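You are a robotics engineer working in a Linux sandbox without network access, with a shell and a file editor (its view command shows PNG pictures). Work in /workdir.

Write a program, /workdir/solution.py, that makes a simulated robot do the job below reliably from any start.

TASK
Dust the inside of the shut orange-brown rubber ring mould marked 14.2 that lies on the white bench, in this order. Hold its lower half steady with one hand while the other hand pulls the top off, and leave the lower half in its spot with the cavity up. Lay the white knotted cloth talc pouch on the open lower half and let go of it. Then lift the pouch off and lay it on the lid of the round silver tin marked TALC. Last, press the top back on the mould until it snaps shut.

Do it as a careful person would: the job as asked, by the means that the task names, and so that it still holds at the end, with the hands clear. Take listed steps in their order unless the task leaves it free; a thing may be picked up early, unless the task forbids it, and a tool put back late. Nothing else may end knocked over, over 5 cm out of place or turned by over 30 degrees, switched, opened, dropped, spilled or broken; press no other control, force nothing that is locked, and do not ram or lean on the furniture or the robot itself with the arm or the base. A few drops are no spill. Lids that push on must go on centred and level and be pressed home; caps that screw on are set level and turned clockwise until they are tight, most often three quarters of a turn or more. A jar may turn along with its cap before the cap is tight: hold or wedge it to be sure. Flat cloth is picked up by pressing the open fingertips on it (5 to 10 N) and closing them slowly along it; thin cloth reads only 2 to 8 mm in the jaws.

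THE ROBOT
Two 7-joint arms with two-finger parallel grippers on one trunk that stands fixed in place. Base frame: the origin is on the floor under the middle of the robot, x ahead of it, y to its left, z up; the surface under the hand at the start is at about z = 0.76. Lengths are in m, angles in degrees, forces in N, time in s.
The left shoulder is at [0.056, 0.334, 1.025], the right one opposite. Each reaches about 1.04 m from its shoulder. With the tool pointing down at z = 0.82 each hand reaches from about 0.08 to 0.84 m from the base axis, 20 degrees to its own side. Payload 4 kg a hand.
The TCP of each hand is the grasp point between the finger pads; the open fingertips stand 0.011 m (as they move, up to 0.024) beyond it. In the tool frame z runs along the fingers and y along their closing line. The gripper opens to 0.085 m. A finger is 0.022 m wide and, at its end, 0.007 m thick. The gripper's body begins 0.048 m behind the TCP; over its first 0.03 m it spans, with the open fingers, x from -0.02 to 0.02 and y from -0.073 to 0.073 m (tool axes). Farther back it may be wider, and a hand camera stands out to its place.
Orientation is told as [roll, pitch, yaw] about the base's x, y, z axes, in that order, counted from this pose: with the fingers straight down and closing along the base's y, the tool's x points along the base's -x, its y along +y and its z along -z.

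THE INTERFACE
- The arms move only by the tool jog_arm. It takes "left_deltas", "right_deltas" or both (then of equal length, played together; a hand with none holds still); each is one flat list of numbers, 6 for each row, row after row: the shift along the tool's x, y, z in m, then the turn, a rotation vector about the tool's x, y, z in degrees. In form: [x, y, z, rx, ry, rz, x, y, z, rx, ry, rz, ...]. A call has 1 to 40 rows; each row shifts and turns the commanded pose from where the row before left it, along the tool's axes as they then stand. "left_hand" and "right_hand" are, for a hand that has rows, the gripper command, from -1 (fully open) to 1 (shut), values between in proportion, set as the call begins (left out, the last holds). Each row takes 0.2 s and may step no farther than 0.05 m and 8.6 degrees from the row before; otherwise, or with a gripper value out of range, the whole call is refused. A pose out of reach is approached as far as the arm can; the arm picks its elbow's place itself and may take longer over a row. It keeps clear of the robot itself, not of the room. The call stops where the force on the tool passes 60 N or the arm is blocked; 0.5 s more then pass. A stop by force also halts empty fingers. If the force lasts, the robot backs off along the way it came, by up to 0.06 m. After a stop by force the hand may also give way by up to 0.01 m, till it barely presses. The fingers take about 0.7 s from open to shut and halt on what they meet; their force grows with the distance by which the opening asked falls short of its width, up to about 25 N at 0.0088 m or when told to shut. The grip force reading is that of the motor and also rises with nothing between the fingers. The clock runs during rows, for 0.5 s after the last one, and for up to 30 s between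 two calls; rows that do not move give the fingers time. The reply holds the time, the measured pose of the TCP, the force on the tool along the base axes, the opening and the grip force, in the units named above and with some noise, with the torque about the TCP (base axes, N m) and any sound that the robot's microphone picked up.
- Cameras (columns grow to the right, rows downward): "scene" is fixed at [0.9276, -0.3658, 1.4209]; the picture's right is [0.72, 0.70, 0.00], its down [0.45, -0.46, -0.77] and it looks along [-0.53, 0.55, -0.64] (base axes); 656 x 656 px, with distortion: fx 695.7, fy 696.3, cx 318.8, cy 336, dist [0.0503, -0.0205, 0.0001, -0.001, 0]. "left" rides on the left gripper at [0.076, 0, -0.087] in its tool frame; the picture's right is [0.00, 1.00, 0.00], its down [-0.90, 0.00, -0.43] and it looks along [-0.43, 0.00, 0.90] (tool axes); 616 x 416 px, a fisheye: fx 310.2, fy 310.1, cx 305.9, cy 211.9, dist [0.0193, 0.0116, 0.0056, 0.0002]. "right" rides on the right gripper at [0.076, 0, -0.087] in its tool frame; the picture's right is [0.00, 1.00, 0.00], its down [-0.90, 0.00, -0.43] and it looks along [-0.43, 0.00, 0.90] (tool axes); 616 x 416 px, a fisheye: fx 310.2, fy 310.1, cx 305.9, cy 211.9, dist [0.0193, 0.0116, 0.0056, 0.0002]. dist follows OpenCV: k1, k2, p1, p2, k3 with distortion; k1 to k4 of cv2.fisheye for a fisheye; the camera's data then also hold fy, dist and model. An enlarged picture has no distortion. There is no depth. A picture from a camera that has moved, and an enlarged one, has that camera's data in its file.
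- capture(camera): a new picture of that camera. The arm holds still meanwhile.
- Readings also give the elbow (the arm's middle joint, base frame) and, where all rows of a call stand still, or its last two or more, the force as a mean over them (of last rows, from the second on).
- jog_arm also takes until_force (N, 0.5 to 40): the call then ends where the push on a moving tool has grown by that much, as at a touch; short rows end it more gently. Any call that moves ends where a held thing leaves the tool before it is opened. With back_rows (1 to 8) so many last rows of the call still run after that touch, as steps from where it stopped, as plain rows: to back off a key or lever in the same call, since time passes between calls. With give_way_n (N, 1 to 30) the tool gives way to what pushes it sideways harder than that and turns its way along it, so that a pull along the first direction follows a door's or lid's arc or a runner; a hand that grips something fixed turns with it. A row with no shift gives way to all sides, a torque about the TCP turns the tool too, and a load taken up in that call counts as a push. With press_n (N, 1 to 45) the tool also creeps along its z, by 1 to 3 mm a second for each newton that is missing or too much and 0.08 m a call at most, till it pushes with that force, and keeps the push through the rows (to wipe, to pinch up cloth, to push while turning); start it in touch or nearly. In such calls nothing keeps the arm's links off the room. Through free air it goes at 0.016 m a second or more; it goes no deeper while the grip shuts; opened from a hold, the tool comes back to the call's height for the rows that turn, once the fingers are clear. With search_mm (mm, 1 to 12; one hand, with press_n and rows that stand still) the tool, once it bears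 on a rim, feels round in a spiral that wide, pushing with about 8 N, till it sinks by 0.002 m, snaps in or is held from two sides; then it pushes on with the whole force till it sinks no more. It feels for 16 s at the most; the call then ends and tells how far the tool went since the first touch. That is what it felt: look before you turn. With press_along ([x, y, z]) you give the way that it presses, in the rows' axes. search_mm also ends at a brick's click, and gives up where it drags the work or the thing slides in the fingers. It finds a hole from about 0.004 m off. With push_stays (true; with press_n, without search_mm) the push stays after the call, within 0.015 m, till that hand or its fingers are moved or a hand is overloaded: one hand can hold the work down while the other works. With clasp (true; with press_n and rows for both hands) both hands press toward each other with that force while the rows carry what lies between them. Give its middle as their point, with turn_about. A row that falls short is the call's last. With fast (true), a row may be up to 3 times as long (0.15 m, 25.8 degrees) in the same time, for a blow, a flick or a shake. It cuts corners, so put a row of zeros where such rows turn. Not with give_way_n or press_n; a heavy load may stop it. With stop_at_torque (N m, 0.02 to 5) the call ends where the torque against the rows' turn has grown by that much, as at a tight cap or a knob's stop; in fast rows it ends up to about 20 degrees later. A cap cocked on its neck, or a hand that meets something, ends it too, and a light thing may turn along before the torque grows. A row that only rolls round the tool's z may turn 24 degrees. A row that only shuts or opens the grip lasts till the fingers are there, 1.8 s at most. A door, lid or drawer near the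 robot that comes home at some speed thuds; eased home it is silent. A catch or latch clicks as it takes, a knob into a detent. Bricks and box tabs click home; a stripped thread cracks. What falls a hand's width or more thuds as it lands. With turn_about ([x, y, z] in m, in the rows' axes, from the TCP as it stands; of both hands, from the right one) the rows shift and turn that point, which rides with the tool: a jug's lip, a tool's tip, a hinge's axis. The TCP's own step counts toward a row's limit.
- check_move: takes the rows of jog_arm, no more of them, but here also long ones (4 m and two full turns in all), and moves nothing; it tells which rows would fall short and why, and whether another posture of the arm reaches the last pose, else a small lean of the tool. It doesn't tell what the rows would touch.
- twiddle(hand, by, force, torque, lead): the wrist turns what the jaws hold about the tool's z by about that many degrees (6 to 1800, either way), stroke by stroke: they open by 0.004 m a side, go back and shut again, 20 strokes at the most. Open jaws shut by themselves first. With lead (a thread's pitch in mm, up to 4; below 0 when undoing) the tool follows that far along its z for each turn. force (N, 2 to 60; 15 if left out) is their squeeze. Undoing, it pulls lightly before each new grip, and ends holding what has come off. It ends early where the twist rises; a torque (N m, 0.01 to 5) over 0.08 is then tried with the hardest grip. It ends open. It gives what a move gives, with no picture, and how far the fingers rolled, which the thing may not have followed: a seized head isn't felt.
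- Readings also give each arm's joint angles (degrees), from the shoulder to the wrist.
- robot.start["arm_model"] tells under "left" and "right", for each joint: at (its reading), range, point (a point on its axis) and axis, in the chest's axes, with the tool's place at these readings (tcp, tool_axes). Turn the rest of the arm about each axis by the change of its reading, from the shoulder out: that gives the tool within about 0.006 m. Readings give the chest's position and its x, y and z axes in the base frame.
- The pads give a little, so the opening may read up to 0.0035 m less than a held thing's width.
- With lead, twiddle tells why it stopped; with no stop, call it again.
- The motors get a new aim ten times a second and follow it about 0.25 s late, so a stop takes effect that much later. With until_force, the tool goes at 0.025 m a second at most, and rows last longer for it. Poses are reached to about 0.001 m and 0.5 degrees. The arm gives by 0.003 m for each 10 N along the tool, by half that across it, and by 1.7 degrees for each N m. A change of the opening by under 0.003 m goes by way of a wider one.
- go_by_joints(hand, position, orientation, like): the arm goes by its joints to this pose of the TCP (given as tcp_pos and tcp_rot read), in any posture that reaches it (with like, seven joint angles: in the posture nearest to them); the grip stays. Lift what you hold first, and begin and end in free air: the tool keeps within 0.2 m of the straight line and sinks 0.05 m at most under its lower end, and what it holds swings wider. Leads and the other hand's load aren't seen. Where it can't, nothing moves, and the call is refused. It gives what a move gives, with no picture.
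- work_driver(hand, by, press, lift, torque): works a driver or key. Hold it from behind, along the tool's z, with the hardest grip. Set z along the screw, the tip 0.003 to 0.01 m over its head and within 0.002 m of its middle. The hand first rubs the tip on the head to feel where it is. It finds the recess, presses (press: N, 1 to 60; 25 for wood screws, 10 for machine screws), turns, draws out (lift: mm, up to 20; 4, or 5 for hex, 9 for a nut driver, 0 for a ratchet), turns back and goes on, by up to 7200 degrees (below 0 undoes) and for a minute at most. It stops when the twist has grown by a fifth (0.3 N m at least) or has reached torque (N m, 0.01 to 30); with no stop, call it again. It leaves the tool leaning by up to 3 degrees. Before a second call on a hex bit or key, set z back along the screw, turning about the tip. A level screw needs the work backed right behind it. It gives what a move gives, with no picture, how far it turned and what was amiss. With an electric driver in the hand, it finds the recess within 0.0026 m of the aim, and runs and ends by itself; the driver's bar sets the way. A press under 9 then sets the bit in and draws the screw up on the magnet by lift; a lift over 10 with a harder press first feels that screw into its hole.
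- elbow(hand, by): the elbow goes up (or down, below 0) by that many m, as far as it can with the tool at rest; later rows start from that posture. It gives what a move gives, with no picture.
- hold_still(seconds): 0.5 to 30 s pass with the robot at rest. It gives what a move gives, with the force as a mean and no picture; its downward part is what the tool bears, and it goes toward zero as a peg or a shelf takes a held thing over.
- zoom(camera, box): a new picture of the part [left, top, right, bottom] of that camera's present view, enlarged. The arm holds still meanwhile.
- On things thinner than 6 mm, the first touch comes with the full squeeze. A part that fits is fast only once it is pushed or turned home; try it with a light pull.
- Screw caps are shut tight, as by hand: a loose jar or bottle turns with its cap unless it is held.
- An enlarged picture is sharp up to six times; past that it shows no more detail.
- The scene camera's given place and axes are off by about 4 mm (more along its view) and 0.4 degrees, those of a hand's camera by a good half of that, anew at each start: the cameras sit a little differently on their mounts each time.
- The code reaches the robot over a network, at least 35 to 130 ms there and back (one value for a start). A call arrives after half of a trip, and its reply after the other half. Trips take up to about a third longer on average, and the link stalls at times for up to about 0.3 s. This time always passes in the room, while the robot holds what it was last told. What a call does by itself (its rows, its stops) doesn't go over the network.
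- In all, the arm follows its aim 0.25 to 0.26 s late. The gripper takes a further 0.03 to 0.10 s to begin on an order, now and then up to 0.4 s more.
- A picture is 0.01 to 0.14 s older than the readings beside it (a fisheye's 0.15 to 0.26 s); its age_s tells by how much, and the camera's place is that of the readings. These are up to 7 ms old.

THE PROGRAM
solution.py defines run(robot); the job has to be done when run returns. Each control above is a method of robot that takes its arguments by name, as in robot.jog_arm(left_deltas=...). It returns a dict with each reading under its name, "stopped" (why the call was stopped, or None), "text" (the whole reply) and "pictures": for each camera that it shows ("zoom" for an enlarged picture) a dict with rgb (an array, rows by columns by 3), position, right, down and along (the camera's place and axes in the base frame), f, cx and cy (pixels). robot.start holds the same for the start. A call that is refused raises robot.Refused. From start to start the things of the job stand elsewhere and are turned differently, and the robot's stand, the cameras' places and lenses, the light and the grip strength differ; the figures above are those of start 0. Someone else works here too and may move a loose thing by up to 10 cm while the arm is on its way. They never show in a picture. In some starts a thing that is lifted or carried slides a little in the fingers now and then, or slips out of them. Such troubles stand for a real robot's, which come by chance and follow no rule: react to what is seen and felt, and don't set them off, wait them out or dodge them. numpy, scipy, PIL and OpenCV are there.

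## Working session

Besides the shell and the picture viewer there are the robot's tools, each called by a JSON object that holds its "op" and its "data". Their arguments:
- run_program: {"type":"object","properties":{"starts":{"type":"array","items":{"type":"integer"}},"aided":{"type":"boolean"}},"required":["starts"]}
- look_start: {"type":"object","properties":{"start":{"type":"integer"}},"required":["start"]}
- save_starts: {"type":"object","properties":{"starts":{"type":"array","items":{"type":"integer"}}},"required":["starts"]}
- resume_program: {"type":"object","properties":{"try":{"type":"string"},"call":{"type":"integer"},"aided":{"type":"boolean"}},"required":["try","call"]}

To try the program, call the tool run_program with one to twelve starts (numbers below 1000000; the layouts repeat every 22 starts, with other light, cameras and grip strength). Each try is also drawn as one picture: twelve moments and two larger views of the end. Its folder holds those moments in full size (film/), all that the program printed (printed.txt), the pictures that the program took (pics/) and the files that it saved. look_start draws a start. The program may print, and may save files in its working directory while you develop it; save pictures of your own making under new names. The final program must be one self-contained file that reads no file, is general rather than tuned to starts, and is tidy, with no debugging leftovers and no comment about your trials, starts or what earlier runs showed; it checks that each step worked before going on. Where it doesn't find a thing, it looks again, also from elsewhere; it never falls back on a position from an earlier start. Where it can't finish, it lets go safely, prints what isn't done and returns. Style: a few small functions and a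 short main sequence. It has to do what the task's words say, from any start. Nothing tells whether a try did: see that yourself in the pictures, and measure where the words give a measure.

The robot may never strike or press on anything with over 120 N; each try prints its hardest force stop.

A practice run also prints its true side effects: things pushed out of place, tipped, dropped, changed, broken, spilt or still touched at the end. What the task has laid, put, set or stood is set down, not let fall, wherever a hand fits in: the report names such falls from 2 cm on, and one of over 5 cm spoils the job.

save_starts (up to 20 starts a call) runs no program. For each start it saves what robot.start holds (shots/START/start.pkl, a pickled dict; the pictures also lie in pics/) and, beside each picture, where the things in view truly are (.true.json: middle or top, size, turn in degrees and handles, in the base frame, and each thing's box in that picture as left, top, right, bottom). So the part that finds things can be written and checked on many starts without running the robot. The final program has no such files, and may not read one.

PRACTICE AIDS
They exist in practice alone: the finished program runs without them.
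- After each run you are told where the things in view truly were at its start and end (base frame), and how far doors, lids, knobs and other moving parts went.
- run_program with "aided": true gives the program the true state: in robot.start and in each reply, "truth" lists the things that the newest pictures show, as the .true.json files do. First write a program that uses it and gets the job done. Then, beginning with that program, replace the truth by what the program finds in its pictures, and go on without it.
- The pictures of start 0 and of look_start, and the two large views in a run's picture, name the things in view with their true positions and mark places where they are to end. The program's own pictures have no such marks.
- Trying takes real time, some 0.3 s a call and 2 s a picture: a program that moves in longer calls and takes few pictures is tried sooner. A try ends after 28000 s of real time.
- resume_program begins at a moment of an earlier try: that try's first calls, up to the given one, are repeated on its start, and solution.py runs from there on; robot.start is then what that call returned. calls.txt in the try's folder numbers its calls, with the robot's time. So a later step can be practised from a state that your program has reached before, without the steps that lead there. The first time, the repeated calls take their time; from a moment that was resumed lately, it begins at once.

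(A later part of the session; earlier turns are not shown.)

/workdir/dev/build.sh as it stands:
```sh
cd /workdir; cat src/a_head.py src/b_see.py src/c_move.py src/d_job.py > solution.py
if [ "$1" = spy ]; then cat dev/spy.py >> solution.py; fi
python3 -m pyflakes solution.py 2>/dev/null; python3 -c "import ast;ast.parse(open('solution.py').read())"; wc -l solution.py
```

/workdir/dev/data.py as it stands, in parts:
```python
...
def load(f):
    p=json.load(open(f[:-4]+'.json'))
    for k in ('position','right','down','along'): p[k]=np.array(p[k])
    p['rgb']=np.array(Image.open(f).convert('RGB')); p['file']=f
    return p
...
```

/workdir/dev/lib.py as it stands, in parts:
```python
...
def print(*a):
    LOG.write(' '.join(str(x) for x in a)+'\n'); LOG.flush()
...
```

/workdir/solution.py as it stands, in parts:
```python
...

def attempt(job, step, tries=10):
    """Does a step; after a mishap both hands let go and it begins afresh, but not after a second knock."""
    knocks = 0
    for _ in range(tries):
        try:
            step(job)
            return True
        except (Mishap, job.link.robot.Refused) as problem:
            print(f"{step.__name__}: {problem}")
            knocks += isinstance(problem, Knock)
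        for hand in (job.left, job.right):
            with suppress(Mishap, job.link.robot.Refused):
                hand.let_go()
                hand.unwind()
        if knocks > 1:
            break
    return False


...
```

{"op": "run_program", "data": {"starts": [2014,2015,2016,2017,2018,2019,2020,2021]}}

```text
start 2014: the program ran to its end; ended at 224 s after 147 calls; force stops 0; side effects: none; picture: runs/042_start2014/film.png
truly, at the start (base frame, m): ring mould middle [0.52, -0.15, 0.77], turned -90.0 degrees; talc pouch middle [0.47, 0.16, 0.778]; talc tin lid middle [0.745, 0.05, 0.778], turned -90.0 degrees; power switch middle [0.695, 0.322, 0.964], turned to 90.0 degrees (shut 0.0, open 90.0); emergency stop middle [0.705, 0.313, 1.057], slid to 0.0 (shut 0.0, open 0.007); heat key middle [0.747, 0.359, 0.989], slid to -0.0 (shut 0.0, open 0.002); zero key middle [0.743, 0.363, 0.963], slid to -0.0 (shut 0.0, open 0.002); fan key middle [0.767, 0.381, 0.989], slid to -0.0 (shut 0.0, open 0.002); time minus key middle [0.762, 0.385, 0.963], slid to -0.0 (shut 0.0, open 0.002); mould top middle [0.52, -0.15, 0.786], turned -90.0 degrees; talc tin middle [0.745, 0.05, 0.771], turned -90.0 degrees; back key middle [0.786, 0.403, 0.989], slid to -0.0 (shut 0.0, open 0.002); wax ring middle [0.746, -0.069, 0.767], turned -82.0 degrees; wax ring middle [0.741, -0.11, 0.767], turned -104.0 degrees; steel ring tray middle [0.75, -0.12, 0.768], turned -88.0 degrees; wax offcut middle [0.881, 0.079, 0.767], turned -80.0 degrees
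truly, at the end (base frame, m): ring mould middle [0.519, -0.149, 0.77], turned -90.0 degrees; talc pouch middle [0.742, 0.045, 0.801]; talc tin lid middle [0.745, 0.05, 0.778], turned -90.0 degrees; mould top middle [0.519, -0.149, 0.786], turned -90.0 degrees; wax ring middle [0.741, -0.11, 0.767], turned -104.0 degrees; steel ring tray middle [0.75, -0.12, 0.768], turned -88.0 degrees; wax ring middle [0.746, -0.069, 0.767], turned -82.0 degrees; bench scale tare button middle [0.734, -0.375, 0.779], slid to -0.0 (shut 0.0, open 0.002); talc tin middle [0.745, 0.05, 0.771], turned -90.0 degrees; bench scale middle [0.82, -0.32, 0.769], turned -90.0 degrees; rubber stamp middle [0.74, -0.49, 0.796], turned -84.0 degrees; wax offcut middle [0.852, -0.053, 0.764], turned -50.0 degrees; ring size mandrel middle [0.92, -0.13, 0.837], turned -90.0 degrees; wax offcut middle [0.881, 0.079, 0.767], turned -80.0 degrees
truly, parts that move: power switch turns from 0 (shut) to 90 (open) degrees: 90 at the start, 90 to 90 on the way, 90 at the end; emergency stop slides from 0 (shut) to 7 (open) mm: 0 at the start, 0 to 0 on the way, 0 at the end; heat key slides from 0 (shut) to 2 (open) mm: -0 at the start, -0 to -0 on the way, -0 at the end; zero key slides from 0 (shut) to 2 (open) mm: -0 at the start, -0 to -0 on the way, -0 at the end; fan key slides from 0 (shut) to 2 (open) mm: -0 at the start, -0 to -0 on the way, -0 at the end; time minus key slides from 0 (shut) to 2 (open) mm: -0 at the start, -0 to -0 on the way, -0 at the end; back key slides from 0 (shut) to 2 (open) mm: -0 at the start, -0 to -0 on the way, -0 at the end; bench scale tare button slides from 0 (shut) to 2 (open) mm: -0 at the start, -0 to -0 on the way, -0 at the end
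Done.

start 2015: the program ran to its end; ended at 224 s after 151 calls; force stops 0; side effects: none; picture: runs/042_start2015/film.png
truly, at the start (base frame, m): ring mould middle [0.52, -0.1, 0.77], turned -90.0 degrees; talc pouch middle [0.504, 0.161, 0.778]; talc tin lid middle [0.745, 0.1, 0.778], turned -90.0 degrees; mould top middle [0.52, -0.1, 0.786], turned -90.0 degrees; power switch middle [0.695, 0.372, 0.964], turned to 90.0 degrees (shut 0.0, open 90.0); bench scale tare button middle [0.734, -0.325, 0.779], slid to -0.0 (shut 0.0, open 0.002); wax ring middle [0.741, -0.06, 0.767], turned -104.0 degrees; steel ring tray middle [0.75, -0.07, 0.768], turned -88.0 degrees; wax ring middle [0.746, -0.019, 0.767], turned -82.0 degrees; bench scale middle [0.82, -0.27, 0.769], turned -90.0 degrees; rubber stamp middle [0.74, -0.44, 0.796], turned -84.0 degrees
truly, at the end (base frame, m): ring mould middle [0.52, -0.1, 0.77], turned -90.0 degrees; talc pouch middle [0.74, 0.103, 0.801]; talc tin lid middle [0.745, 0.1, 0.778], turned -90.0 degrees; mould top middle [0.52, -0.1, 0.786], turned -90.0 degrees; wax ring middle [0.741, -0.06, 0.767], turned -104.0 degrees; steel ring tray middle [0.75, -0.07, 0.768], turned -88.0 degrees; wax ring middle [0.746, -0.019, 0.767], turned -82.0 degrees; bench scale tare button middle [0.734, -0.325, 0.779], slid to -0.0 (shut 0.0, open 0.002); talc tin middle [0.745, 0.1, 0.771], turned -90.0 degrees; bench scale middle [0.82, -0.27, 0.769], turned -90.0 degrees; rubber stamp middle [0.74, -0.44, 0.796], turned -84.0 degrees; wax offcut middle [0.852, -0.003, 0.764], turned -50.0 degrees; ring size mandrel middle [0.92, -0.08, 0.837], turned -90.0 degrees
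truly, parts that move: power switch turns from 0 (shut) to 90 (open) degrees: 90 at the start, 90 to 90 on the way, 90 at the end; bench scale tare button slides from 0 (shut) to 2 (open) mm: -0 at the start, -0 to -0 on the way, -0 at the end; top unit drawer slides from 0 (shut) to 370 (open) mm: -0 at the start, -0 to -0 on the way, -0 at the end; second unit drawer slides from 0 (shut) to 370 (open) mm: 0 at the start, 0 to 0 on the way, 0 at the end; back key slides from 0 (shut) to 2 (open) mm: -0 at the start, -0 to -0 on the way, -0 at the end; temp minus key slides from 0 (shut) to 2 (open) mm: -0 at the start, -0 to -0 on the way, -0 at the end; stop key slides from 0 (shut) to 2 (open) mm: -0 at the start, -0 to -0 on the way, -0 at the end
Done.

start 2016: the program ran to its end; ended at 228 s after 154 calls; force stops 0; side effects: none; picture: runs/042_start2016/film.png
truly, at the start (base frame, m): ring mould middle [0.57, -0.15, 0.77], turned -90.0 degrees; talc pouch middle [0.623, 0.269, 0.778]; talc tin lid middle [0.795, 0.05, 0.778], turned -90.0 degrees; power switch middle [0.745, 0.322, 0.964], turned to 90.0 degrees (shut 0.0, open 90.0); mould top middle [0.57, -0.15, 0.786], turned -90.0 degrees; heat key middle [0.797, 0.359, 0.989], slid to -0.0 (shut 0.0, open 0.002); zero key middle [0.793, 0.363, 0.963], slid to -0.0 (shut 0.0, open 0.002); fan key middle [0.817, 0.381, 0.989], slid to -0.0 (shut 0.0, open 0.002); time minus key middle [0.812, 0.385, 0.963], slid to -0.0 (shut 0.0, open 0.002); back key middle [0.836, 0.403, 0.989], slid to -0.0 (shut 0.0, open 0.002); time plus key middle [0.832, 0.407, 0.963], slid to -0.0 (shut 0.0, open 0.002); talc tin middle [0.795, 0.05, 0.771], turned -90.0 degrees; third program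 key middle [0.828, 0.411, 0.936], slid to -0.0 (shut 0.0, open 0.002); stop key middle [0.856, 0.425, 0.989], slid to -0.0 (shut 0.0, open 0.002); wax ring middle [0.791, -0.11, 0.767], turned -104.0 degrees; temp minus key middle [0.852, 0.429, 0.963], slid to -0.0 (shut 0.0, open 0.002)
truly, at the end (base frame, m): ring mould middle [0.571, -0.149, 0.77], turned -90.0 degrees; talc pouch middle [0.798, 0.062, 0.801]; talc tin lid middle [0.795, 0.05, 0.778], turned -90.0 degrees; mould top middle [0.571, -0.149, 0.786], turned -90.0 degrees; wax ring middle [0.791, -0.11, 0.767], turned -104.0 degrees; steel ring tray middle [0.8, -0.12, 0.768], turned -88.0 degrees; wax ring middle [0.796, -0.069, 0.767], turned -82.0 degrees; bench scale tare button middle [0.784, -0.375, 0.779], slid to -0.0 (shut 0.0, open 0.002); talc tin middle [0.795, 0.05, 0.771], turned -90.0 degrees; bench scale middle [0.87, -0.32, 0.769], turned -90.0 degrees; rubber stamp middle [0.79, -0.49, 0.796], turned -84.0 degrees; wax offcut middle [0.902, -0.053, 0.764], turned -50.0 degrees; ring size mandrel middle [0.97, -0.13, 0.837], turned -90.0 degrees; wax offcut middle [0.931, 0.079, 0.767], turned -80.0 degrees
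truly, parts that move: power switch turns from 0 (shut) to 90 (open) degrees: 90 at the start, 90 to 90 on the way, 90 at the end; heat key slides from 0 (shut) to 2 (open) mm: -0 at the start, -0 to -0 on the way, -0 at the end; zero key slides from 0 (shut) to 2 (open) mm: -0 at the start, -0 to -0 on the way, -0 at the end; fan key slides from 0 (shut) to 2 (open) mm: -0 at the start, -0 to -0 on the way, -0 at the end; time minus key slides from 0 (shut) to 2 (open) mm: -0 at the start, -0 to -0 on the way, -0 at the end; back key slides from 0 (shut) to 2 (open) mm: -0 at the start, -0 to -0 on the way, -0 at the end; time plus key slides from 0 (shut) to 2 (open) mm: -0 at the start, -0 to -0 on the way, -0 at the end; third program key slides from 0 (shut) to 2 (open) mm: -0 at the start, -0 to -0 on the way, -0 at the end
Done.

start 2017: the program ran to its end; ended at 213 s after 145 calls; force stops 0; side effects: none; picture: runs/042_start2017/film.png
truly, at the start (base frame, m): ring mould middle [0.47, -0.05, 0.77], turned -90.0 degrees; talc pouch middle [0.534, 0.034, 0.778]; talc tin lid middle [0.695, 0.15, 0.778], turned -90.0 degrees; mould top middle [0.47, -0.05, 0.786], turned -90.0 degrees; emergency stop middle [0.655, 0.413, 1.057], slid to 0.0 (shut 0.0, open 0.007); power switch middle [0.645, 0.422, 0.964], turned to 90.0 degrees (shut 0.0, open 90.0); bench scale tare button middle [0.684, -0.275, 0.779], slid to -0.0 (shut 0.0, open 0.002); talc tin middle [0.695, 0.15, 0.771], turned -90.0 degrees; wax ring middle [0.691, -0.01, 0.767], turned -104.0 degrees; steel ring tray middle [0.7, -0.02, 0.768], turned -88.0 degrees; bench scale middle [0.77, -0.22, 0.769], turned -90.0 degrees; rubber stamp middle [0.69, -0.39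, 0.796], turned -84.0 degrees; wax ring middle [0.696, 0.031, 0.767], turned -82.0 degrees; wax offcut middle [0.831, 0.179, 0.767], turned -80.0 degrees; wax offcut middle [0.802, 0.047, 0.764], turned -50.0 degrees; scrap wax tub middle [0.85, 0.16, 0.787], turned -95.0 degrees
truly, at the end (base frame, m): ring mould middle [0.471, -0.05, 0.77], turned -90.0 degrees; talc pouch middle [0.696, 0.159, 0.801]; talc tin lid middle [0.695, 0.15, 0.778], turned -90.0 degrees; mould top middle [0.471, -0.05, 0.786], turned -90.0 degrees; wax ring middle [0.691, -0.01, 0.767], turned -104.0 degrees; steel ring tray middle [0.7, -0.02, 0.768], turned -88.0 degrees; wax ring middle [0.696, 0.031, 0.767], turned -82.0 degrees; bench scale tare button middle [0.684, -0.275, 0.779], slid to -0.0 (shut 0.0, open 0.002); talc tin middle [0.695, 0.15, 0.771], turned -90.0 degrees; bench scale middle [0.77, -0.22, 0.769], turned -90.0 degrees; rubber stamp middle [0.69, -0.39, 0.796], turned -84.0 degrees; wax offcut middle [0.802, 0.047, 0.764], turned -50.0 degrees; ring size mandrel middle [0.87, -0.03, 0.837], turned -90.0 degrees; wax offcut middle [0.831, 0.179, 0.767], turned -80.0 degrees
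truly, parts that move: emergency stop slides from 0 (shut) to 7 (open) mm: 0 at the start, 0 to 0 on the way, 0 at the end; power switch turns from 0 (shut) to 90 (open) degrees: 90 at the start, 90 to 90 on the way, 90 at the end; bench scale tare button slides from 0 (shut) to 2 (open) mm: -0 at the start, -0 to -0 on the way, -0 at the end
Done.

start 2018: the program ran to its end; ended at 172 s after 99 calls; force stops 0; side effects: none; picture: runs/042_start2018/film.png
truly, at the start (base frame, m): ring mould middle [0.57, -0.1, 0.77], turned -90.0 degrees; talc pouch middle [0.622, 0.218, 0.778]; talc tin lid middle [0.795, 0.1, 0.778], turned -90.0 degrees; power switch middle [0.745, 0.372, 0.964], turned to 90.0 degrees (shut 0.0, open 90.0); emergency stop middle [0.755, 0.363, 1.057], slid to 0.0 (shut 0.0, open 0.007); zero key middle [0.793, 0.413, 0.963], slid to -0.0 (shut 0.0, open 0.002); heat key middle [0.797, 0.409, 0.989], slid to -0.0 (shut 0.0, open 0.002); mould top middle [0.57, -0.1, 0.786], turned -90.0 degrees; temp plus key middle [0.872, 0.501, 0.963], slid to -0.0 (shut 0.0, open 0.002); first program key middle [0.867, 0.505, 0.936], slid to -0.0 (shut 0.0, open 0.002); talc tin middle [0.795, 0.1, 0.771], turned -90.0 degrees
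truly, at the end (base frame, m): ring mould middle [0.57, -0.1, 0.77], turned -90.0 degrees; talc pouch middle [0.622, 0.218, 0.778]; talc tin lid middle [0.795, 0.1, 0.778], turned -90.0 degrees; mould top middle [0.57, -0.1, 0.786], turned -90.0 degrees; power switch middle [0.745, 0.372, 0.964], turned to 90.0 degrees (shut 0.0, open 90.0); emergency stop middle [0.755, 0.363, 1.057], slid to 0.0 (shut 0.0, open 0.007); bench scale tare button middle [0.784, -0.325, 0.779], slid to -0.0 (shut 0.0, open 0.002); wax ring middle [0.791, -0.06, 0.767], turned -104.0 degrees; steel ring tray middle [0.8, -0.07, 0.768], turned -88.0 degrees; wax ring middle [0.796, -0.019, 0.767], turned -82.0 degrees; bench scale middle [0.87, -0.27, 0.769], turned -90.0 degrees; rubber stamp middle [0.79, -0.44, 0.796], turned -84.0 degrees; temp plus key middle [0.872, 0.501, 0.963], slid to -0.0 (shut 0.0, open 0.002); first program key middle [0.867, 0.505, 0.936], slid to -0.0 (shut 0.0, open 0.002); talc tin middle [0.795, 0.1, 0.771], turned -90.0 degrees; wax offcut middle [0.902, -0.003, 0.764], turned -50.0 degrees
truly, parts that move: power switch turns from 0 (shut) to 90 (open) degrees: 90 at the start, 90 to 90 on the way, 90 at the end; emergency stop slides from 0 (shut) to 7 (open) mm: 0 at the start, 0 to 0 on the way, 0 at the end; zero key slides from 0 (shut) to 2 (open) mm: -0 at the start, -0 to -0 on the way, -0 at the end; heat key slides from 0 (shut) to 2 (open) mm: -0 at the start, -0 to -0 on the way, -0 at the end; temp plus key slides from 0 (shut) to 2 (open) mm: -0 at the start, -0 to -0 on the way, -0 at the end; first program key slides from 0 (shut) to 2 (open) mm: -0 at the start, -0 to -0 on the way, -0 at the end; bench scale tare button slides from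 0 (shut) to 2 (open) mm: -0 at the start, -0 to -0 on the way, -0 at the end
open_mould: the left hand fell short of its aim
open_mould: the left hand fell short of its aim
open_mould: the left hand fell short of its aim
open_mould: the left hand fell short of its aim
open_mould: the left hand fell short of its aim
open_mould: the left hand fell short of its aim
open_mould: the left hand fell short of its aim
open_mould: the left hand fell short of its aim
open_mould: the left hand fell short of its aim
open_mould: the left hand fell short of its aim
Not done: pull the top off; lay the pouch on the lower half; lay the pouch on the tin; press the top back on

start 2019: the program ran to its end; ended at 224 s after 150 calls; force stops 0; side effects: none; picture: runs/042_start2019/film.png
truly, at the start (base frame, m): ring mould middle [0.52, -0.05, 0.77], turned -90.0 degrees; talc pouch middle [0.6, 0.118, 0.778]; talc tin lid middle [0.745, 0.15, 0.778], turned -90.0 degrees; mould top middle [0.52, -0.05, 0.786], turned -90.0 degrees; emergency stop middle [0.705, 0.413, 1.057], slid to 0.0 (shut 0.0, open 0.007); power switch middle [0.695, 0.422, 0.964], turned to 90.0 degrees (shut 0.0, open 90.0); wax ring middle [0.741, -0.01, 0.767], turned -104.0 degrees; bench scale tare button middle [0.734, -0.275, 0.779], slid to -0.0 (shut 0.0, open 0.002); heat key middle [0.747, 0.46, 0.989], slid to -0.0 (shut 0.0, open 0.002); steel ring tray middle [0.75, -0.02, 0.768], turned -88.0 degrees; wax ring middle [0.746, 0.031, 0.767], turned -82.0 degrees; talc tin middle [0.745, 0.15, 0.771], turned -90.0 degrees
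truly, at the end (base frame, m): ring mould middle [0.521, -0.048, 0.77], turned -89.0 degrees; talc pouch middle [0.745, 0.147, 0.801]; talc tin lid middle [0.745, 0.15, 0.778], turned -90.0 degrees; mould top middle [0.521, -0.048, 0.786], turned -89.0 degrees; wax ring middle [0.741, -0.01, 0.767], turned -104.0 degrees; steel ring tray middle [0.75, -0.02, 0.768], turned -88.0 degrees; wax ring middle [0.746, 0.031, 0.767], turned -82.0 degrees; bench scale tare button middle [0.734, -0.275, 0.779], slid to -0.0 (shut 0.0, open 0.002); emergency stop middle [0.705, 0.413, 1.057], slid to 0.0 (shut 0.0, open 0.007); talc tin middle [0.745, 0.15, 0.771], turned -90.0 degrees; bench scale middle [0.82, -0.22, 0.769], turned -90.0 degrees; rubber stamp middle [0.74, -0.39, 0.796], turned -84.0 degrees; wax offcut middle [0.852, 0.047, 0.764], turned -50.0 degrees; ring size mandrel middle [0.92, -0.03, 0.837], turned -90.0 degrees; wax offcut middle [0.881, 0.179, 0.767], turned -80.0 degrees
truly, parts that move: emergency stop slides from 0 (shut) to 7 (open) mm: 0 at the start, 0 to 0 on the way, 0 at the end; power switch turns from 0 (shut) to 90 (open) degrees: 90 at the start, 90 to 90 on the way, 90 at the end; bench scale tare button slides from 0 (shut) to 2 (open) mm: -0 at the start, -0 to -0 on the way, -0 at the end; heat key slides from 0 (shut) to 2 (open) mm: -0 at the start, -0 to -0 on the way, -0 at the end; top unit drawer slides from 0 (shut) to 370 (open) mm: -0 at the start, -0 to -0 on the way, -0 at the end; second unit drawer slides from 0 (shut) to 370 (open) mm: 0 at the start, 0 to 0 on the way, 0 at the end
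Done.

start 2020: the program ran to its end; ended at 224 s after 142 calls; force stops 0; side effects: none; picture: runs/042_start2020/film.png
truly, at the start (base frame, m): ring mould middle [0.57, -0.1, 0.77], turned -90.0 degrees; talc pouch middle [0.571, 0.2, 0.778]; talc tin lid middle [0.795, 0.1, 0.778], turned -90.0 degrees; mould top middle [0.57, -0.1, 0.786], turned -90.0 degrees; power switch middle [0.745, 0.372, 0.964], turned to 90.0 degrees (shut 0.0, open 90.0); bench scale tare button middle [0.784, -0.325, 0.779], slid to -0.0 (shut 0.0, open 0.002); wax ring middle [0.791, -0.06, 0.767], turned -104.0 degrees; steel ring tray middle [0.8, -0.07, 0.768], turned -88.0 degrees; talc tin middle [0.795, 0.1, 0.771], turned -90.0 degrees; stop key middle [0.856, 0.475, 0.989], slid to -0.0 (shut 0.0, open 0.002); wax ring middle [0.796, -0.019, 0.767], turned -82.0 degrees; rubber stamp middle [0.79, -0.44, 0.796], turned -84.0 degrees
truly, at the end (base frame, m): ring mould middle [0.571, -0.099, 0.77], turned -90.0 degrees; talc pouch middle [0.795, 0.095, 0.801]; talc tin lid middle [0.795, 0.1, 0.778], turned -90.0 degrees; mould top middle [0.571, -0.099, 0.786], turned -90.0 degrees; wax ring middle [0.791, -0.06, 0.767], turned -104.0 degrees; steel ring tray middle [0.8, -0.07, 0.768], turned -88.0 degrees; wax ring middle [0.796, -0.019, 0.767], turned -82.0 degrees; bench scale tare button middle [0.784, -0.325, 0.779], slid to -0.0 (shut 0.0, open 0.002); talc tin middle [0.795, 0.1, 0.771], turned -90.0 degrees; bench scale middle [0.87, -0.27, 0.769], turned -90.0 degrees; rubber stamp middle [0.79, -0.44, 0.796], turned -84.0 degrees; wax offcut middle [0.902, -0.003, 0.764], turned -50.0 degrees; ring size mandrel middle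 [0.97, -0.08, 0.837], turned -90.0 degrees; wax offcut middle [0.931, 0.129, 0.767], turned -80.0 degrees
truly, parts that move: power switch turns from 0 (shut) to 90 (open) degrees: 90 at the start, 90 to 90 on the way, 90 at the end; bench scale tare button slides from 0 (shut) to 2 (open) mm: -0 at the start, -0 to -0 on the way, -0 at the end; stop key slides from 0 (shut) to 2 (open) mm: -0 at the start, -0 to -0 on the way, -0 at the end; top unit drawer slides from 0 (shut) to 370 (open) mm: -0 at the start, -0 to -0 on the way, -0 at the end; second unit drawer slides from 0 (shut) to 370 (open) mm: 0 at the start, 0 to 0 on the way, 0 at the end
Done.

start 2021: the program ran to its end; ended at 222 s after 153 calls; force stops 0; side effects: none; picture: runs/042_start2021/film.png
truly, at the start (base frame, m): ring mould middle [0.52, -0.15, 0.77], turned -90.0 degrees; talc pouch middle [0.461, -0.005, 0.778]; talc tin lid middle [0.745, 0.05, 0.778], turned -90.0 degrees; mould top middle [0.52, -0.15, 0.786], turned -90.0 degrees; bench scale tare button middle [0.734, -0.375, 0.779], slid to -0.0 (shut 0.0, open 0.002); power switch middle [0.695, 0.322, 0.964], turned to 90.0 degrees (shut 0.0, open 90.0); wax ring middle [0.741, -0.11, 0.767], turned -104.0 degrees; steel ring tray middle [0.75, -0.12, 0.768], turned -88.0 degrees; wax ring middle [0.746, -0.069, 0.767], turned -82.0 degrees; bench scale middle [0.82, -0.32, 0.769], turned -90.0 degrees; rubber stamp middle [0.74, -0.49, 0.796], turned -84.0 degrees; talc tin middle [0.745, 0.05, 0.771], turned -90.0 degrees; wax offcut middle [0.852, -0.053, 0.764], turned -50.0 degrees
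truly, at the end (base frame, m): ring mould middle [0.519, -0.148, 0.77], turned -90.0 degrees; talc pouch middle [0.744, 0.048, 0.801]; talc tin lid middle [0.745, 0.05, 0.778], turned -90.0 degrees; mould top middle [0.519, -0.148, 0.786], turned -90.0 degrees; wax ring middle [0.741, -0.11, 0.767], turned -104.0 degrees; steel ring tray middle [0.75, -0.12, 0.768], turned -88.0 degrees; wax ring middle [0.746, -0.069, 0.767], turned -82.0 degrees; bench scale tare button middle [0.734, -0.375, 0.779], slid to -0.0 (shut 0.0, open 0.002); talc tin middle [0.745, 0.05, 0.771], turned -90.0 degrees; bench scale middle [0.82, -0.32, 0.769], turned -90.0 degrees; rubber stamp middle [0.74, -0.49, 0.796], turned -84.0 degrees; wax offcut middle [0.852, -0.053, 0.764], turned -50.0 degrees; ring size mandrel middle [0.92, -0.13, 0.837], turned -90.0 degrees
truly, parts that move: bench scale tare button slides from 0 (shut) to 2 (open) mm: -0 at the start, -0 to -0 on the way, -0 at the end; power switch turns from 0 (shut) to 90 (open) degrees: 90 at the start, 90 to 90 on the way, 90 at the end; top unit drawer slides from 0 (shut) to 370 (open) mm: -0 at the start, -0 to -0 on the way, -0 at the end; second unit drawer slides from 0 (shut) to 370 (open) mm: 0 at the start, 0 to 0 on the way, 0 at the end; stop key slides from 0 (shut) to 2 (open) mm: -0 at the start, -0 to -0 on the way, -0 at the end
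Done.
```

View /workdir/runs/042_start2018/film.png

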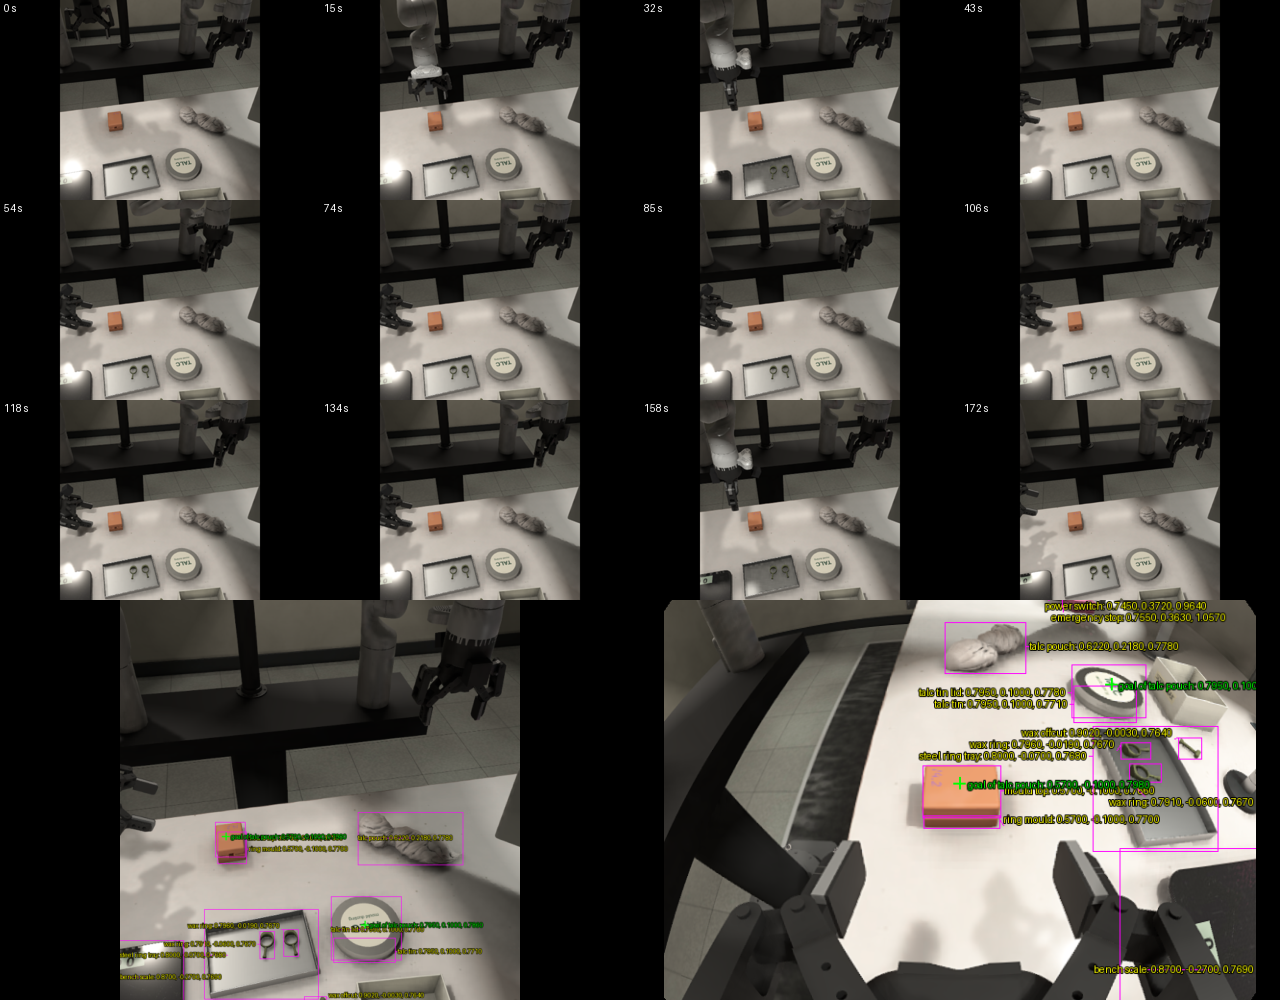

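```bash
cd /workdir && head -40 runs/042_start2018/calls.txt | cut -c1-300
```

```text
1 2.0 s jog_arm
2 3.2 s hold_still
3 3.4 s capture
4 4.8 s jog_arm
5 6.0 s hold_still
6 6.1 s capture
7 7.5 s jog_arm
8 8.7 s hold_still
9 8.8 s capture
10 14.6 s jog_arm
11 15.8 s hold_still
12 15.9 s capture
13 19.7 s jog_arm
14 21.9 s jog_arm
15 23.1 s jog_arm
16 26.5 s go_by_joints
17 27.7 s jog_arm
18 28.8 s jog_arm
19 31.2 s jog_arm
20 32.4 s hold_still
21 32.5 s capture
22 35.5 s jog_arm
23 37.6 s jog_arm
24 38.8 s jog_arm
25 42.2 s go_by_joints
26 43.4 s jog_arm
27 44.6 s jog_arm
28 47.3 s jog_arm
29 48.5 s hold_still
30 48.6 s capture
31 51.4 s jog_arm
32 53.6 s jog_arm
33 54.8 s jog_arm
34 58.2 s go_by_joints
35 59.4 s jog_arm
36 60.6 s jog_arm
37 63.0 s jog_arm
38 64.3 s hold_still
39 64.4 s capture
40 67.3 s jog_arm
```

```bash
cd /workdir && cat > /tmp/j.py <<'E'
import pickle,glob,numpy as np
for n in range(22):
    s=pickle.load(open(f'shots/{n}/start.pkl','rb'))
    print(n,'L',s['left_tcp_pos'],s['left_tcp_rot'],np.round(s['left_joint angles']).astype(int).tolist(),' R',s['right_tcp_pos'],np.round(s['right_joint angles']).astype(int).tolist())
print([ (j['at'],j['range']) for j in s['arm_model']['left']['joints']] if 'joints' in s['arm_model']['left'] else s['arm_model']['left'])
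E
python3 /tmp/j.py; bash dev/build.sh spy; cat dev/exp.sh
```

```text
0 L [0.4573, 0.2938, 1.0191] [0.0, 0.0, 0.0] [-42, 31, -73, 94, 30, 78, 144]  R [0.4514, -0.0871, 1.0384] [13, 24, -28, 80, 11, 78, 138]
1 L [0.4808, 0.253, 1.0573] [0.1, 0.0, 0.0] [-27, 26, -58, 83, 22, 83, 149]  R [0.4183, -0.1911, 1.0837] [-15, 15, -48, 87, 11, 82, 147]
2 L [0.4847, 0.2456, 1.0122] [0.0, 0.0, 0.0] [-12, 22, -33, 89, 12, 72, 157]  R [0.4319, -0.1577, 1.0722] [-7, 19, -44, 85, 13, 82, 142]
3 L [0.4896, 0.2357, 1.0051] [0.0, 0.0, 0.0] [-16, 26, -43, 89, 18, 73, 151]  R [0.4393, -0.1352, 1.0681] [-1, 21, -41, 82, 14, 82, 140]
4 L [0.4138, 0.2006, 1.0827] [0.0, 0.0, 0.0] [-10, 12, -37, 89, 7, 82, 152]  R [0.467, -0.2783, 1.0418] [-40, 36, -82, 89, 36, 86, 137]
5 L [0.5058, 0.1982, 1.0349] [0.0, 0.0, 0.0] [-7, 27, -38, 80, 16, 79, 150]  R [0.4845, -0.2467, 1.0294] [-30, 33, -69, 86, 31, 82, 140]
6 L [0.4827, 0.2495, 1.0789] [0.0, 0.0, 0.0] [-6, 18, -24, 80, 7, 83, 162]  R [0.4984, -0.2169, 1.0252] [-20, 31, -57, 83, 26, 80, 142]
7 L [0.4269, 0.1702, 1.0614] [0.0, 0.0, 0.0] [-2, 16, -33, 88, 8, 79, 148]  R [0.5098, -0.188, 0.9835] [-12, 33, -48, 85, 25, 74, 141]
8 L [0.4819, 0.251, 1.0285] [0.0, 0.0, 0.0] [-10, 20, -28, 88, 10, 74, 160]  R [0.5151, -0.1731, 1.0095] [-6, 31, -42, 80, 21, 77, 144]
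9 L [0.4995, 0.2145, 1.0123] [0.0, 0.0, 0.0] [-24, 38, -70, 84, 36, 82, 134]  R [0.4979, -0.2184, 1.023] [-21, 32, -58, 84, 27, 80, 142]
10 L [0.4983, 0.2168, 1.0368] [0.0, 0.0, 0.0] [-19, 29, -54, 82, 24, 81, 145]  R [0.5003, -0.2125, 1.0413] [-19, 30, -56, 80, 25, 82, 143]
11 L [0.4816, 0.2516, 1.016] [0.0, 0.0, 0.0] [-8, 20, -25, 90, 9, 72, 161]  R [0.4931, -0.2289, 1.0152] [-25, 33, -63, 86, 30, 79, 140]
12 L [0.4292, 0.1654, 1.0801] [0.0, 0.0, 0.0] [-4, 16, -38, 85, 10, 82, 146]  R [0.4938, -0.2275, 0.9876] [-24, 34, -60, 89, 30, 74, 139]
13 L [0.4715, 0.2698, 1.0386] [0.0, 0.0, 0.0] [-17, 19, -35, 89, 11, 76, 161]  R [0.5043, -0.2026, 1.0568] [-16, 30, -55, 77, 24, 85, 143]
14 L [0.4989, 0.2154, 1.021] [0.0, 0.0, 0.0] [-17, 29, -51, 84, 23, 78, 145]  R [0.4917, -0.2316, 0.9887] [-22, 31, -55, 90, 26, 73, 143]
15 L [0.4867, 0.2415, 1.0557] [0.0, 0.0, 0.0] [-5, 20, -24, 83, 8, 79, 161]  R [0.5084, -0.1921, 0.9895] [-12, 32, -48, 85, 24, 74, 142]
16 L [0.4961, 0.2223, 1.0543] [0.0, 0.0, 0.0] [-12, 24, -39, 80, 15, 81, 153]  R [0.4408, -0.1308, 1.0491] [1, 21, -38, 85, 13, 79, 140]
17 L [0.4227, 0.181, 1.0712] [0.0, 0.0, 0.0] [3, 13, -25, 88, 5, 80, 152]  R [0.443, -0.1227, 1.0461] [4, 22, -36, 84, 13, 78, 140]
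18 L [0.5022, 0.2082, 1.0432] [-0.1, -0.1, 0.0] [-18, 31, -56, 80, 26, 83, 142]  R [0.4394, -0.1357, 1.0806] [-1, 20, -40, 80, 13, 84, 141]
19 L [0.4406, 0.1316, 1.089] [0.0, 0.0, 0.0] [12, 18, -22, 79, 7, 85, 146]  R [0.4756, -0.2634, 1.0598] [-36, 34, -77, 84, 33, 88, 140]
20 L [0.4924, 0.2309, 1.0583] [0.0, -0.1, 0.0] [-26, 32, -67, 80, 29, 86, 141]  R [0.4383, -0.1388, 1.0478] [0, 20, -38, 86, 13, 78, 141]
21 L [0.4903, 0.2343, 1.0479] [0.0, 0.0, 0.0] [-14, 23, -39, 83, 15, 79, 154]  R [0.4449, -0.1158, 1.0435] [5, 22, -35, 84, 13, 78, 139]
{'at': [-13.78, 23.06, -39.22, 82.66, 14.59, 79.43, 154.14], 'range': [[-175.0, 175.0], [-126.0, 126.0], [-175.0, 175.0], [2.0, 145.0], [-175.0, 175.0], [-117.0, 117.0], [-175.0, 175.0]], 'point': [[0.06, 0.33, -0.1284], [0.0587, 0.3352, 0.0], [0.1372, 0.361, 0.1936], [0.2148, 0.375, 0.3887], [0.3968, 0.2799, 0.3521], [0.4904, 0.2343, 0.3326], [0.4903, 0.2342, 0.1652]], 'axis': [[0.0, 0.0, -1.0], [-0.2382, 0.9712, 0.0], [0.3804, 0.0933, 0.9201], [0.3806, 0.891, -0.2477], [0.8846, -0.4288, -0.1834], [0.4362, 0.8998, 0.0], [0.0001, -0.0001, -1.0]], 'slides': [False, False, False, False, False, False, False], 'tcp': [0.4903, 0.2342, 0.0231], 'tool_axes': [[-1.0, 0.0, -0.0001], [0.0, 1.0, -0.0001], [0.0001, -0.0001, -1.0]]}
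862 solution.py
# usage: exp.sh file  -> solution.py = src + spy helpers + experiment (defines exp(job))
cd /workdir; cat src/a_head.py src/b_see.py src/c_move.py src/d_job.py > solution.py
cat $1 >> solution.py
cat >> solution.py <<'X'

def run(robot):
    job = Job(robot)
    exp(job)
X
cat dev/spy.py >> solution.py
```

{"op": "save_starts", "data": {"starts": [2018]}}

```text
shots/2018: start.pkl, pics/000_scene.true.json, pics/000_right.true.json, pics/000_left.true.json
```

```bash
cd /workdir && python3 - <<'E'
import pickle,numpy as np
s=pickle.load(open('shots/2018/start.pkl','rb'))
for h in('left','right'): print(s[h+'_tcp_pos'],s[h+'_tcp_rot'],s[h+'_joint angles'])
import glob
for n in list(range(22,40)):
    s=pickle.load(open(f'shots/{n}/start.pkl','rb'))
    print(n,'L',s['left_tcp_pos'],np.round(s['left_joint angles']).astype(int).tolist(),' R',s['right_tcp_pos'],np.round(s['right_joint angles']).astype(int).tolist())
E
sed -i 's/def attempt(job, step, tries=10)/def attempt(job, step, tries=1)/' solution.py
```

```text
[0.5481, 0.3048, 0.9941] [0.0, 0.0, 0.0] [33.5, 32.7, 51.7, 82.5, -25.8, 77.1, -160.6]
[0.4403, -0.1323, 1.0589] [0.0, 0.0, 0.0] [1.7, 20.5, -37.0, 83.4, 12.3, 80.2, 141.0]
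22 L [0.4177, 0.1927, 1.0788] [-2, 12, -29, 89, 6, 81, 153]  R [0.505, -0.2009, 1.0143] [-17, 33, -55, 83, 27, 79, 140]
23 L [0.52, 0.1577, 1.0285] [0, 30, -35, 75, 17, 80, 146]  R [0.4258, -0.1733, 1.0598] [-10, 17, -45, 89, 12, 79, 144]
24 L [0.4791, 0.2561, 1.0488] [-15, 20, -36, 86, 12, 78, 159]  R [0.5094, -0.1895, 1.0419] [-11, 30, -48, 77, 22, 82, 144]
25 L [0.5452, 0.3096, 0.9941] [-29, 37, -57, 80, 31, 79, 152]  R [0.5287, -0.1245, 1.0137] [2, 34, -39, 72, 21, 80, 140]
26 L [0.5043, 0.202, 0.9853] [-11, 30, -43, 87, 21, 72, 146]  R [0.4923, -0.2301, 0.9984] [-23, 32, -58, 88, 28, 75, 142]
27 L [0.5108, 0.1853, 0.9946] [-2, 28, -31, 84, 15, 72, 150]  R [0.4851, -0.2452, 1.0278] [-24, 27, -54, 87, 22, 78, 148]
28 L [0.4848, 0.2457, 1.0749] [-4, 18, -21, 80, 6, 82, 163]  R [0.4955, -0.2227, 1.0019] [-22, 32, -58, 87, 28, 76, 141]
29 L [0.4198, 0.1877, 1.0663] [-6, 14, -35, 90, 8, 79, 150]  R [0.4216, -0.1841, 1.0699] [-14, 16, -48, 88, 12, 80, 145]
30 L [0.4787, 0.2573, 1.0818] [-27, 25, -58, 80, 21, 86, 151]  R [0.5032, -0.2053, 0.9818] [-15, 32, -50, 87, 26, 72, 142]
31 L [0.4712, 0.2709, 1.034] [137, -47, 82, 92, 47, 94, 126]  R [0.5284, -0.126, 0.9982] [5, 33, -32, 75, 18, 77, 143]
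32 L [0.4927, 0.2295, 1.041] [-27, 35, -70, 83, 33, 85, 137]  R [0.516, -0.1707, 1.0324] [-8, 32, -46, 76, 22, 82, 142]
33 L [0.4998, 0.2137, 1.0537] [-3, 23, -27, 79, 10, 80, 156]  R [0.5055, -0.1995, 1.0331] [-14, 30, -49, 80, 22, 80, 144]
34 L [0.4346, 0.1499, 1.0601] [-4, 19, -42, 86, 13, 80, 142]  R [0.4924, -0.2304, 1.0147] [-25, 33, -63, 86, 29, 79, 140]
35 L [0.4964, 0.2212, 1.0611] [-1, 21, -22, 79, 8, 81, 159]  R [0.4909, -0.2331, 1.0319] [-26, 32, -64, 84, 29, 82, 141]
36 L [0.4918, 0.2318, 0.985] [-29, 41, -74, 90, 40, 80, 131]  R [0.5084, -0.1922, 1.0187] [-14, 32, -51, 81, 25, 79, 142]
37 L [0.4948, 0.2249, 1.0495] [-8, 23, -33, 81, 12, 80, 156]  R [0.4876, -0.2406, 1.0239] [-26, 31, -62, 86, 27, 79, 143]
38 L [0.4193, 0.1886, 1.078] [-2, 12, -30, 88, 6, 81, 152]  R [0.4328, -0.1556, 1.0601] [-6, 19, -44, 86, 13, 80, 142]
39 L [0.5055, 0.309, 1.0365] [-38, 38, -75, 83, 37, 87, 144]  R [0.4283, -0.1677, 1.0894] [-9, 17, -45, 83, 12, 84, 144]
```

{"op": "run_program", "data": {"starts": [2018], "aided": true}}

```text
start 2018: the program ran to its end; ended at 30 s after 18 calls; force stops 0; side effects: none; picture: runs/044_start2018/film.png
truly, at the start (base frame, m): ring mould middle [0.57, -0.1, 0.77], turned -90.0 degrees; talc pouch middle [0.622, 0.218, 0.778]; talc tin lid middle [0.795, 0.1, 0.778], turned -90.0 degrees; power switch middle [0.745, 0.372, 0.964], turned to 90.0 degrees (shut 0.0, open 90.0); emergency stop middle [0.755, 0.363, 1.057], slid to 0.0 (shut 0.0, open 0.007); zero key middle [0.793, 0.413, 0.963], slid to -0.0 (shut 0.0, open 0.002); heat key middle [0.797, 0.409, 0.989], slid to -0.0 (shut 0.0, open 0.002); mould top middle [0.57, -0.1, 0.786], turned -90.0 degrees; temp plus key middle [0.872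, 0.501, 0.963], slid to -0.0 (shut 0.0, open 0.002); first program key middle [0.867, 0.505, 0.936], slid to -0.0 (shut 0.0, open 0.002); talc tin middle [0.795, 0.1, 0.771], turned -90.0 degrees
truly, at the end (base frame, m): ring mould middle [0.57, -0.1, 0.77], turned -90.0 degrees; talc pouch middle [0.622, 0.218, 0.778]; talc tin lid middle [0.795, 0.1, 0.778], turned -90.0 degrees; mould top middle [0.57, -0.1, 0.786], turned -90.0 degrees; power switch middle [0.745, 0.372, 0.964], turned to 90.0 degrees (shut 0.0, open 90.0); emergency stop middle [0.755, 0.363, 1.057], slid to 0.0 (shut 0.0, open 0.007); bench scale tare button middle [0.784, -0.325, 0.779], slid to -0.0 (shut 0.0, open 0.002); wax ring middle [0.791, -0.06, 0.767], turned -104.0 degrees; steel ring tray middle [0.8, -0.07, 0.768], turned -88.0 degrees; wax ring middle [0.796, -0.019, 0.767], turned -82.0 degrees; bench scale middle [0.87, -0.27, 0.769], turned -90.0 degrees; rubber stamp middle [0.79, -0.44, 0.796], turned -84.0 degrees; temp plus key middle [0.872, 0.501, 0.963], slid to -0.0 (shut 0.0, open 0.002); first program key middle [0.867, 0.505, 0.936], slid to -0.0 (shut 0.0, open 0.002); talc tin middle [0.795, 0.1, 0.771], turned -90.0 degrees; wax offcut middle [0.902, -0.003, 0.764], turned -50.0 degrees
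truly, parts that move: power switch turns from 0 (shut) to 90 (open) degrees: 90 at the start, 90 to 90 on the way, 90 at the end; emergency stop slides from 0 (shut) to 7 (open) mm: 0 at the start, 0 to 0 on the way, 0 at the end; zero key slides from 0 (shut) to 2 (open) mm: -0 at the start, -0 to -0 on the way, -0 at the end; heat key slides from 0 (shut) to 2 (open) mm: -0 at the start, -0 to -0 on the way, -0 at the end; temp plus key slides from 0 (shut) to 2 (open) mm: -0 at the start, -0 to -0 on the way, -0 at the end; first program key slides from 0 (shut) to 2 (open) mm: -0 at the start, -0 to -0 on the way, -0 at the end; bench scale tare button slides from 0 (shut) to 2 (open) mm: -0 at the start, -0 to -0 on the way, -0 at the end
open_mould: the left hand fell short of its aim
Not done: pull the top off; lay the pouch on the lower half; lay the pouch on the tin; press the top back on
```

{"op": "save_starts", "data": {"starts": [3000,3001,3002,3003,3004,3005,3006,3007,3008,3009,3010,3011,3012,3013,3014,3015,3016,3017,3018,3019]}}

```text
shots/3000: start.pkl, pics/000_scene.true.json, pics/000_right.true.json, pics/000_left.true.json
shots/3001: start.pkl, pics/000_scene.true.json, pics/000_right.true.json, pics/000_left.true.json
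shots/3002: start.pkl, pics/000_scene.true.json, pics/000_right.true.json, pics/000_left.true.json
shots/3003: start.pkl, pics/000_scene.true.json, pics/000_right.true.json, pics/000_left.true.json
shots/3004: start.pkl, pics/000_scene.true.json, pics/000_right.true.json, pics/000_left.true.json
shots/3005: start.pkl, pics/000_scene.true.json, pics/000_right.true.json, pics/000_left.true.json
shots/3006: start.pkl, pics/000_scene.true.json, pics/000_right.true.json, pics/000_left.true.json
shots/3007: start.pkl, pics/000_scene.true.json, pics/000_right.true.json, pics/000_left.true.json
shots/3008: start.pkl, pics/000_scene.true.json, pics/000_right.true.json, pics/000_left.true.json
shots/3009: start.pkl, pics/000_scene.true.json, pics/000_right.true.json, pics/000_left.true.json
shots/3010: start.pkl, pics/000_scene.true.json, pics/000_right.true.json, pics/000_left.true.json
shots/3011: start.pkl, pics/000_scene.true.json, pics/000_right.true.json, pics/000_left.true.json
shots/3012: start.pkl, pics/000_scene.true.json, pics/000_right.true.json, pics/000_left.true.json
shots/3013: start.pkl, pics/000_scene.true.json, pics/000_right.true.json, pics/000_left.true.json
shots/3014: start.pkl, pics/000_scene.true.json, pics/000_right.true.json, pics/000_left.true.json
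shots/3015: start.pkl, pics/000_scene.true.json, pics/000_right.true.json, pics/000_left.true.json
shots/3016: start.pkl, pics/000_scene.true.json, pics/000_right.true.json, pics/000_left.true.json
shots/3017: start.pkl, pics/000_scene.true.json, pics/000_right.true.json, pics/000_left.true.json
shots/3018: start.pkl, pics/000_scene.true.json, pics/000_right.true.json, pics/000_left.true.json
shots/3019: start.pkl, pics/000_scene.true.json, pics/000_right.true.json, pics/000_left.true.json
```

{"op": "save_starts", "data": {"starts": [3020,3021,3022,3023,3024,3025,3026,3027,3028,3029,3030,3031,3032,3033,3034,3035,3036,3037,3038,3039]}}

```text
shots/3020: start.pkl, pics/000_scene.true.json, pics/000_right.true.json, pics/000_left.true.json
shots/3021: start.pkl, pics/000_scene.true.json, pics/000_right.true.json, pics/000_left.true.json
shots/3022: start.pkl, pics/000_scene.true.json, pics/000_right.true.json, pics/000_left.true.json
shots/3023: start.pkl, pics/000_scene.true.json, pics/000_right.true.json, pics/000_left.true.json
shots/3024: start.pkl, pics/000_scene.true.json, pics/000_right.true.json, pics/000_left.true.json
shots/3025: start.pkl, pics/000_scene.true.json, pics/000_right.true.json, pics/000_left.true.json
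shots/3026: start.pkl, pics/000_scene.true.json, pics/000_right.true.json, pics/000_left.true.json
shots/3027: start.pkl, pics/000_scene.true.json, pics/000_right.true.json, pics/000_left.true.json
shots/3028: start.pkl, pics/000_scene.true.json, pics/000_right.true.json, pics/000_left.true.json
shots/3029: start.pkl, pics/000_scene.true.json, pics/000_right.true.json, pics/000_left.true.json
shots/3030: start.pkl, pics/000_scene.true.json, pics/000_right.true.json, pics/000_left.true.json
shots/3031: start.pkl, pics/000_scene.true.json, pics/000_right.true.json, pics/000_left.true.json
shots/3032: start.pkl, pics/000_scene.true.json, pics/000_right.true.json, pics/000_left.true.json
shots/3033: start.pkl, pics/000_scene.true.json, pics/000_right.true.json, pics/000_left.true.json
shots/3034: start.pkl, pics/000_scene.true.json, pics/000_right.true.json, pics/000_left.true.json
shots/3035: start.pkl, pics/000_scene.true.json, pics/000_right.true.json, pics/000_left.true.json
shots/3036: start.pkl, pics/000_scene.true.json, pics/000_right.true.json, pics/000_left.true.json
shots/3037: start.pkl, pics/000_scene.true.json, pics/000_right.true.json, pics/000_left.true.json
shots/3038: start.pkl, pics/000_scene.true.json, pics/000_right.true.json, pics/000_left.true.json
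shots/3039: start.pkl, pics/000_scene.true.json, pics/000_right.true.json, pics/000_left.true.json
```

{"op": "save_starts", "data": {"starts": [3040,3041,3042,3043,3044,3045,3046,3047,3048,3049,3050,3051,3052,3053,3054,3055,3056,3057,3058,3059]}}

```text
shots/3040: start.pkl, pics/000_scene.true.json, pics/000_right.true.json, pics/000_left.true.json
shots/3041: start.pkl, pics/000_scene.true.json, pics/000_right.true.json, pics/000_left.true.json
shots/3042: start.pkl, pics/000_scene.true.json, pics/000_right.true.json, pics/000_left.true.json
shots/3043: start.pkl, pics/000_scene.true.json, pics/000_right.true.json, pics/000_left.true.json
shots/3044: start.pkl, pics/000_scene.true.json, pics/000_right.true.json, pics/000_left.true.json
shots/3045: start.pkl, pics/000_scene.true.json, pics/000_right.true.json, pics/000_left.true.json
shots/3046: start.pkl, pics/000_scene.true.json, pics/000_right.true.json, pics/000_left.true.json
shots/3047: start.pkl, pics/000_scene.true.json, pics/000_right.true.json, pics/000_left.true.json
shots/3048: start.pkl, pics/000_scene.true.json, pics/000_right.true.json, pics/000_left.true.json
shots/3049: start.pkl, pics/000_scene.true.json, pics/000_right.true.json, pics/000_left.true.json
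shots/3050: start.pkl, pics/000_scene.true.json, pics/000_right.true.json, pics/000_left.true.json
shots/3051: start.pkl, pics/000_scene.true.json, pics/000_right.true.json, pics/000_left.true.json
shots/3052: start.pkl, pics/000_scene.true.json, pics/000_right.true.json, pics/000_left.true.json
shots/3053: start.pkl, pics/000_scene.true.json, pics/000_right.true.json, pics/000_left.true.json
shots/3054: start.pkl, pics/000_scene.true.json, pics/000_right.true.json, pics/000_left.true.json
shots/3055: start.pkl, pics/000_scene.true.json, pics/000_right.true.json, pics/000_left.true.json
shots/3056: start.pkl, pics/000_scene.true.json, pics/000_right.true.json, pics/000_left.true.json
shots/3057: start.pkl, pics/000_scene.true.json, pics/000_right.true.json, pics/000_left.true.json
shots/3058: start.pkl, pics/000_scene.true.json, pics/000_right.true.json, pics/000_left.true.json
shots/3059: start.pkl, pics/000_scene.true.json, pics/000_right.true.json, pics/000_left.true.json
```

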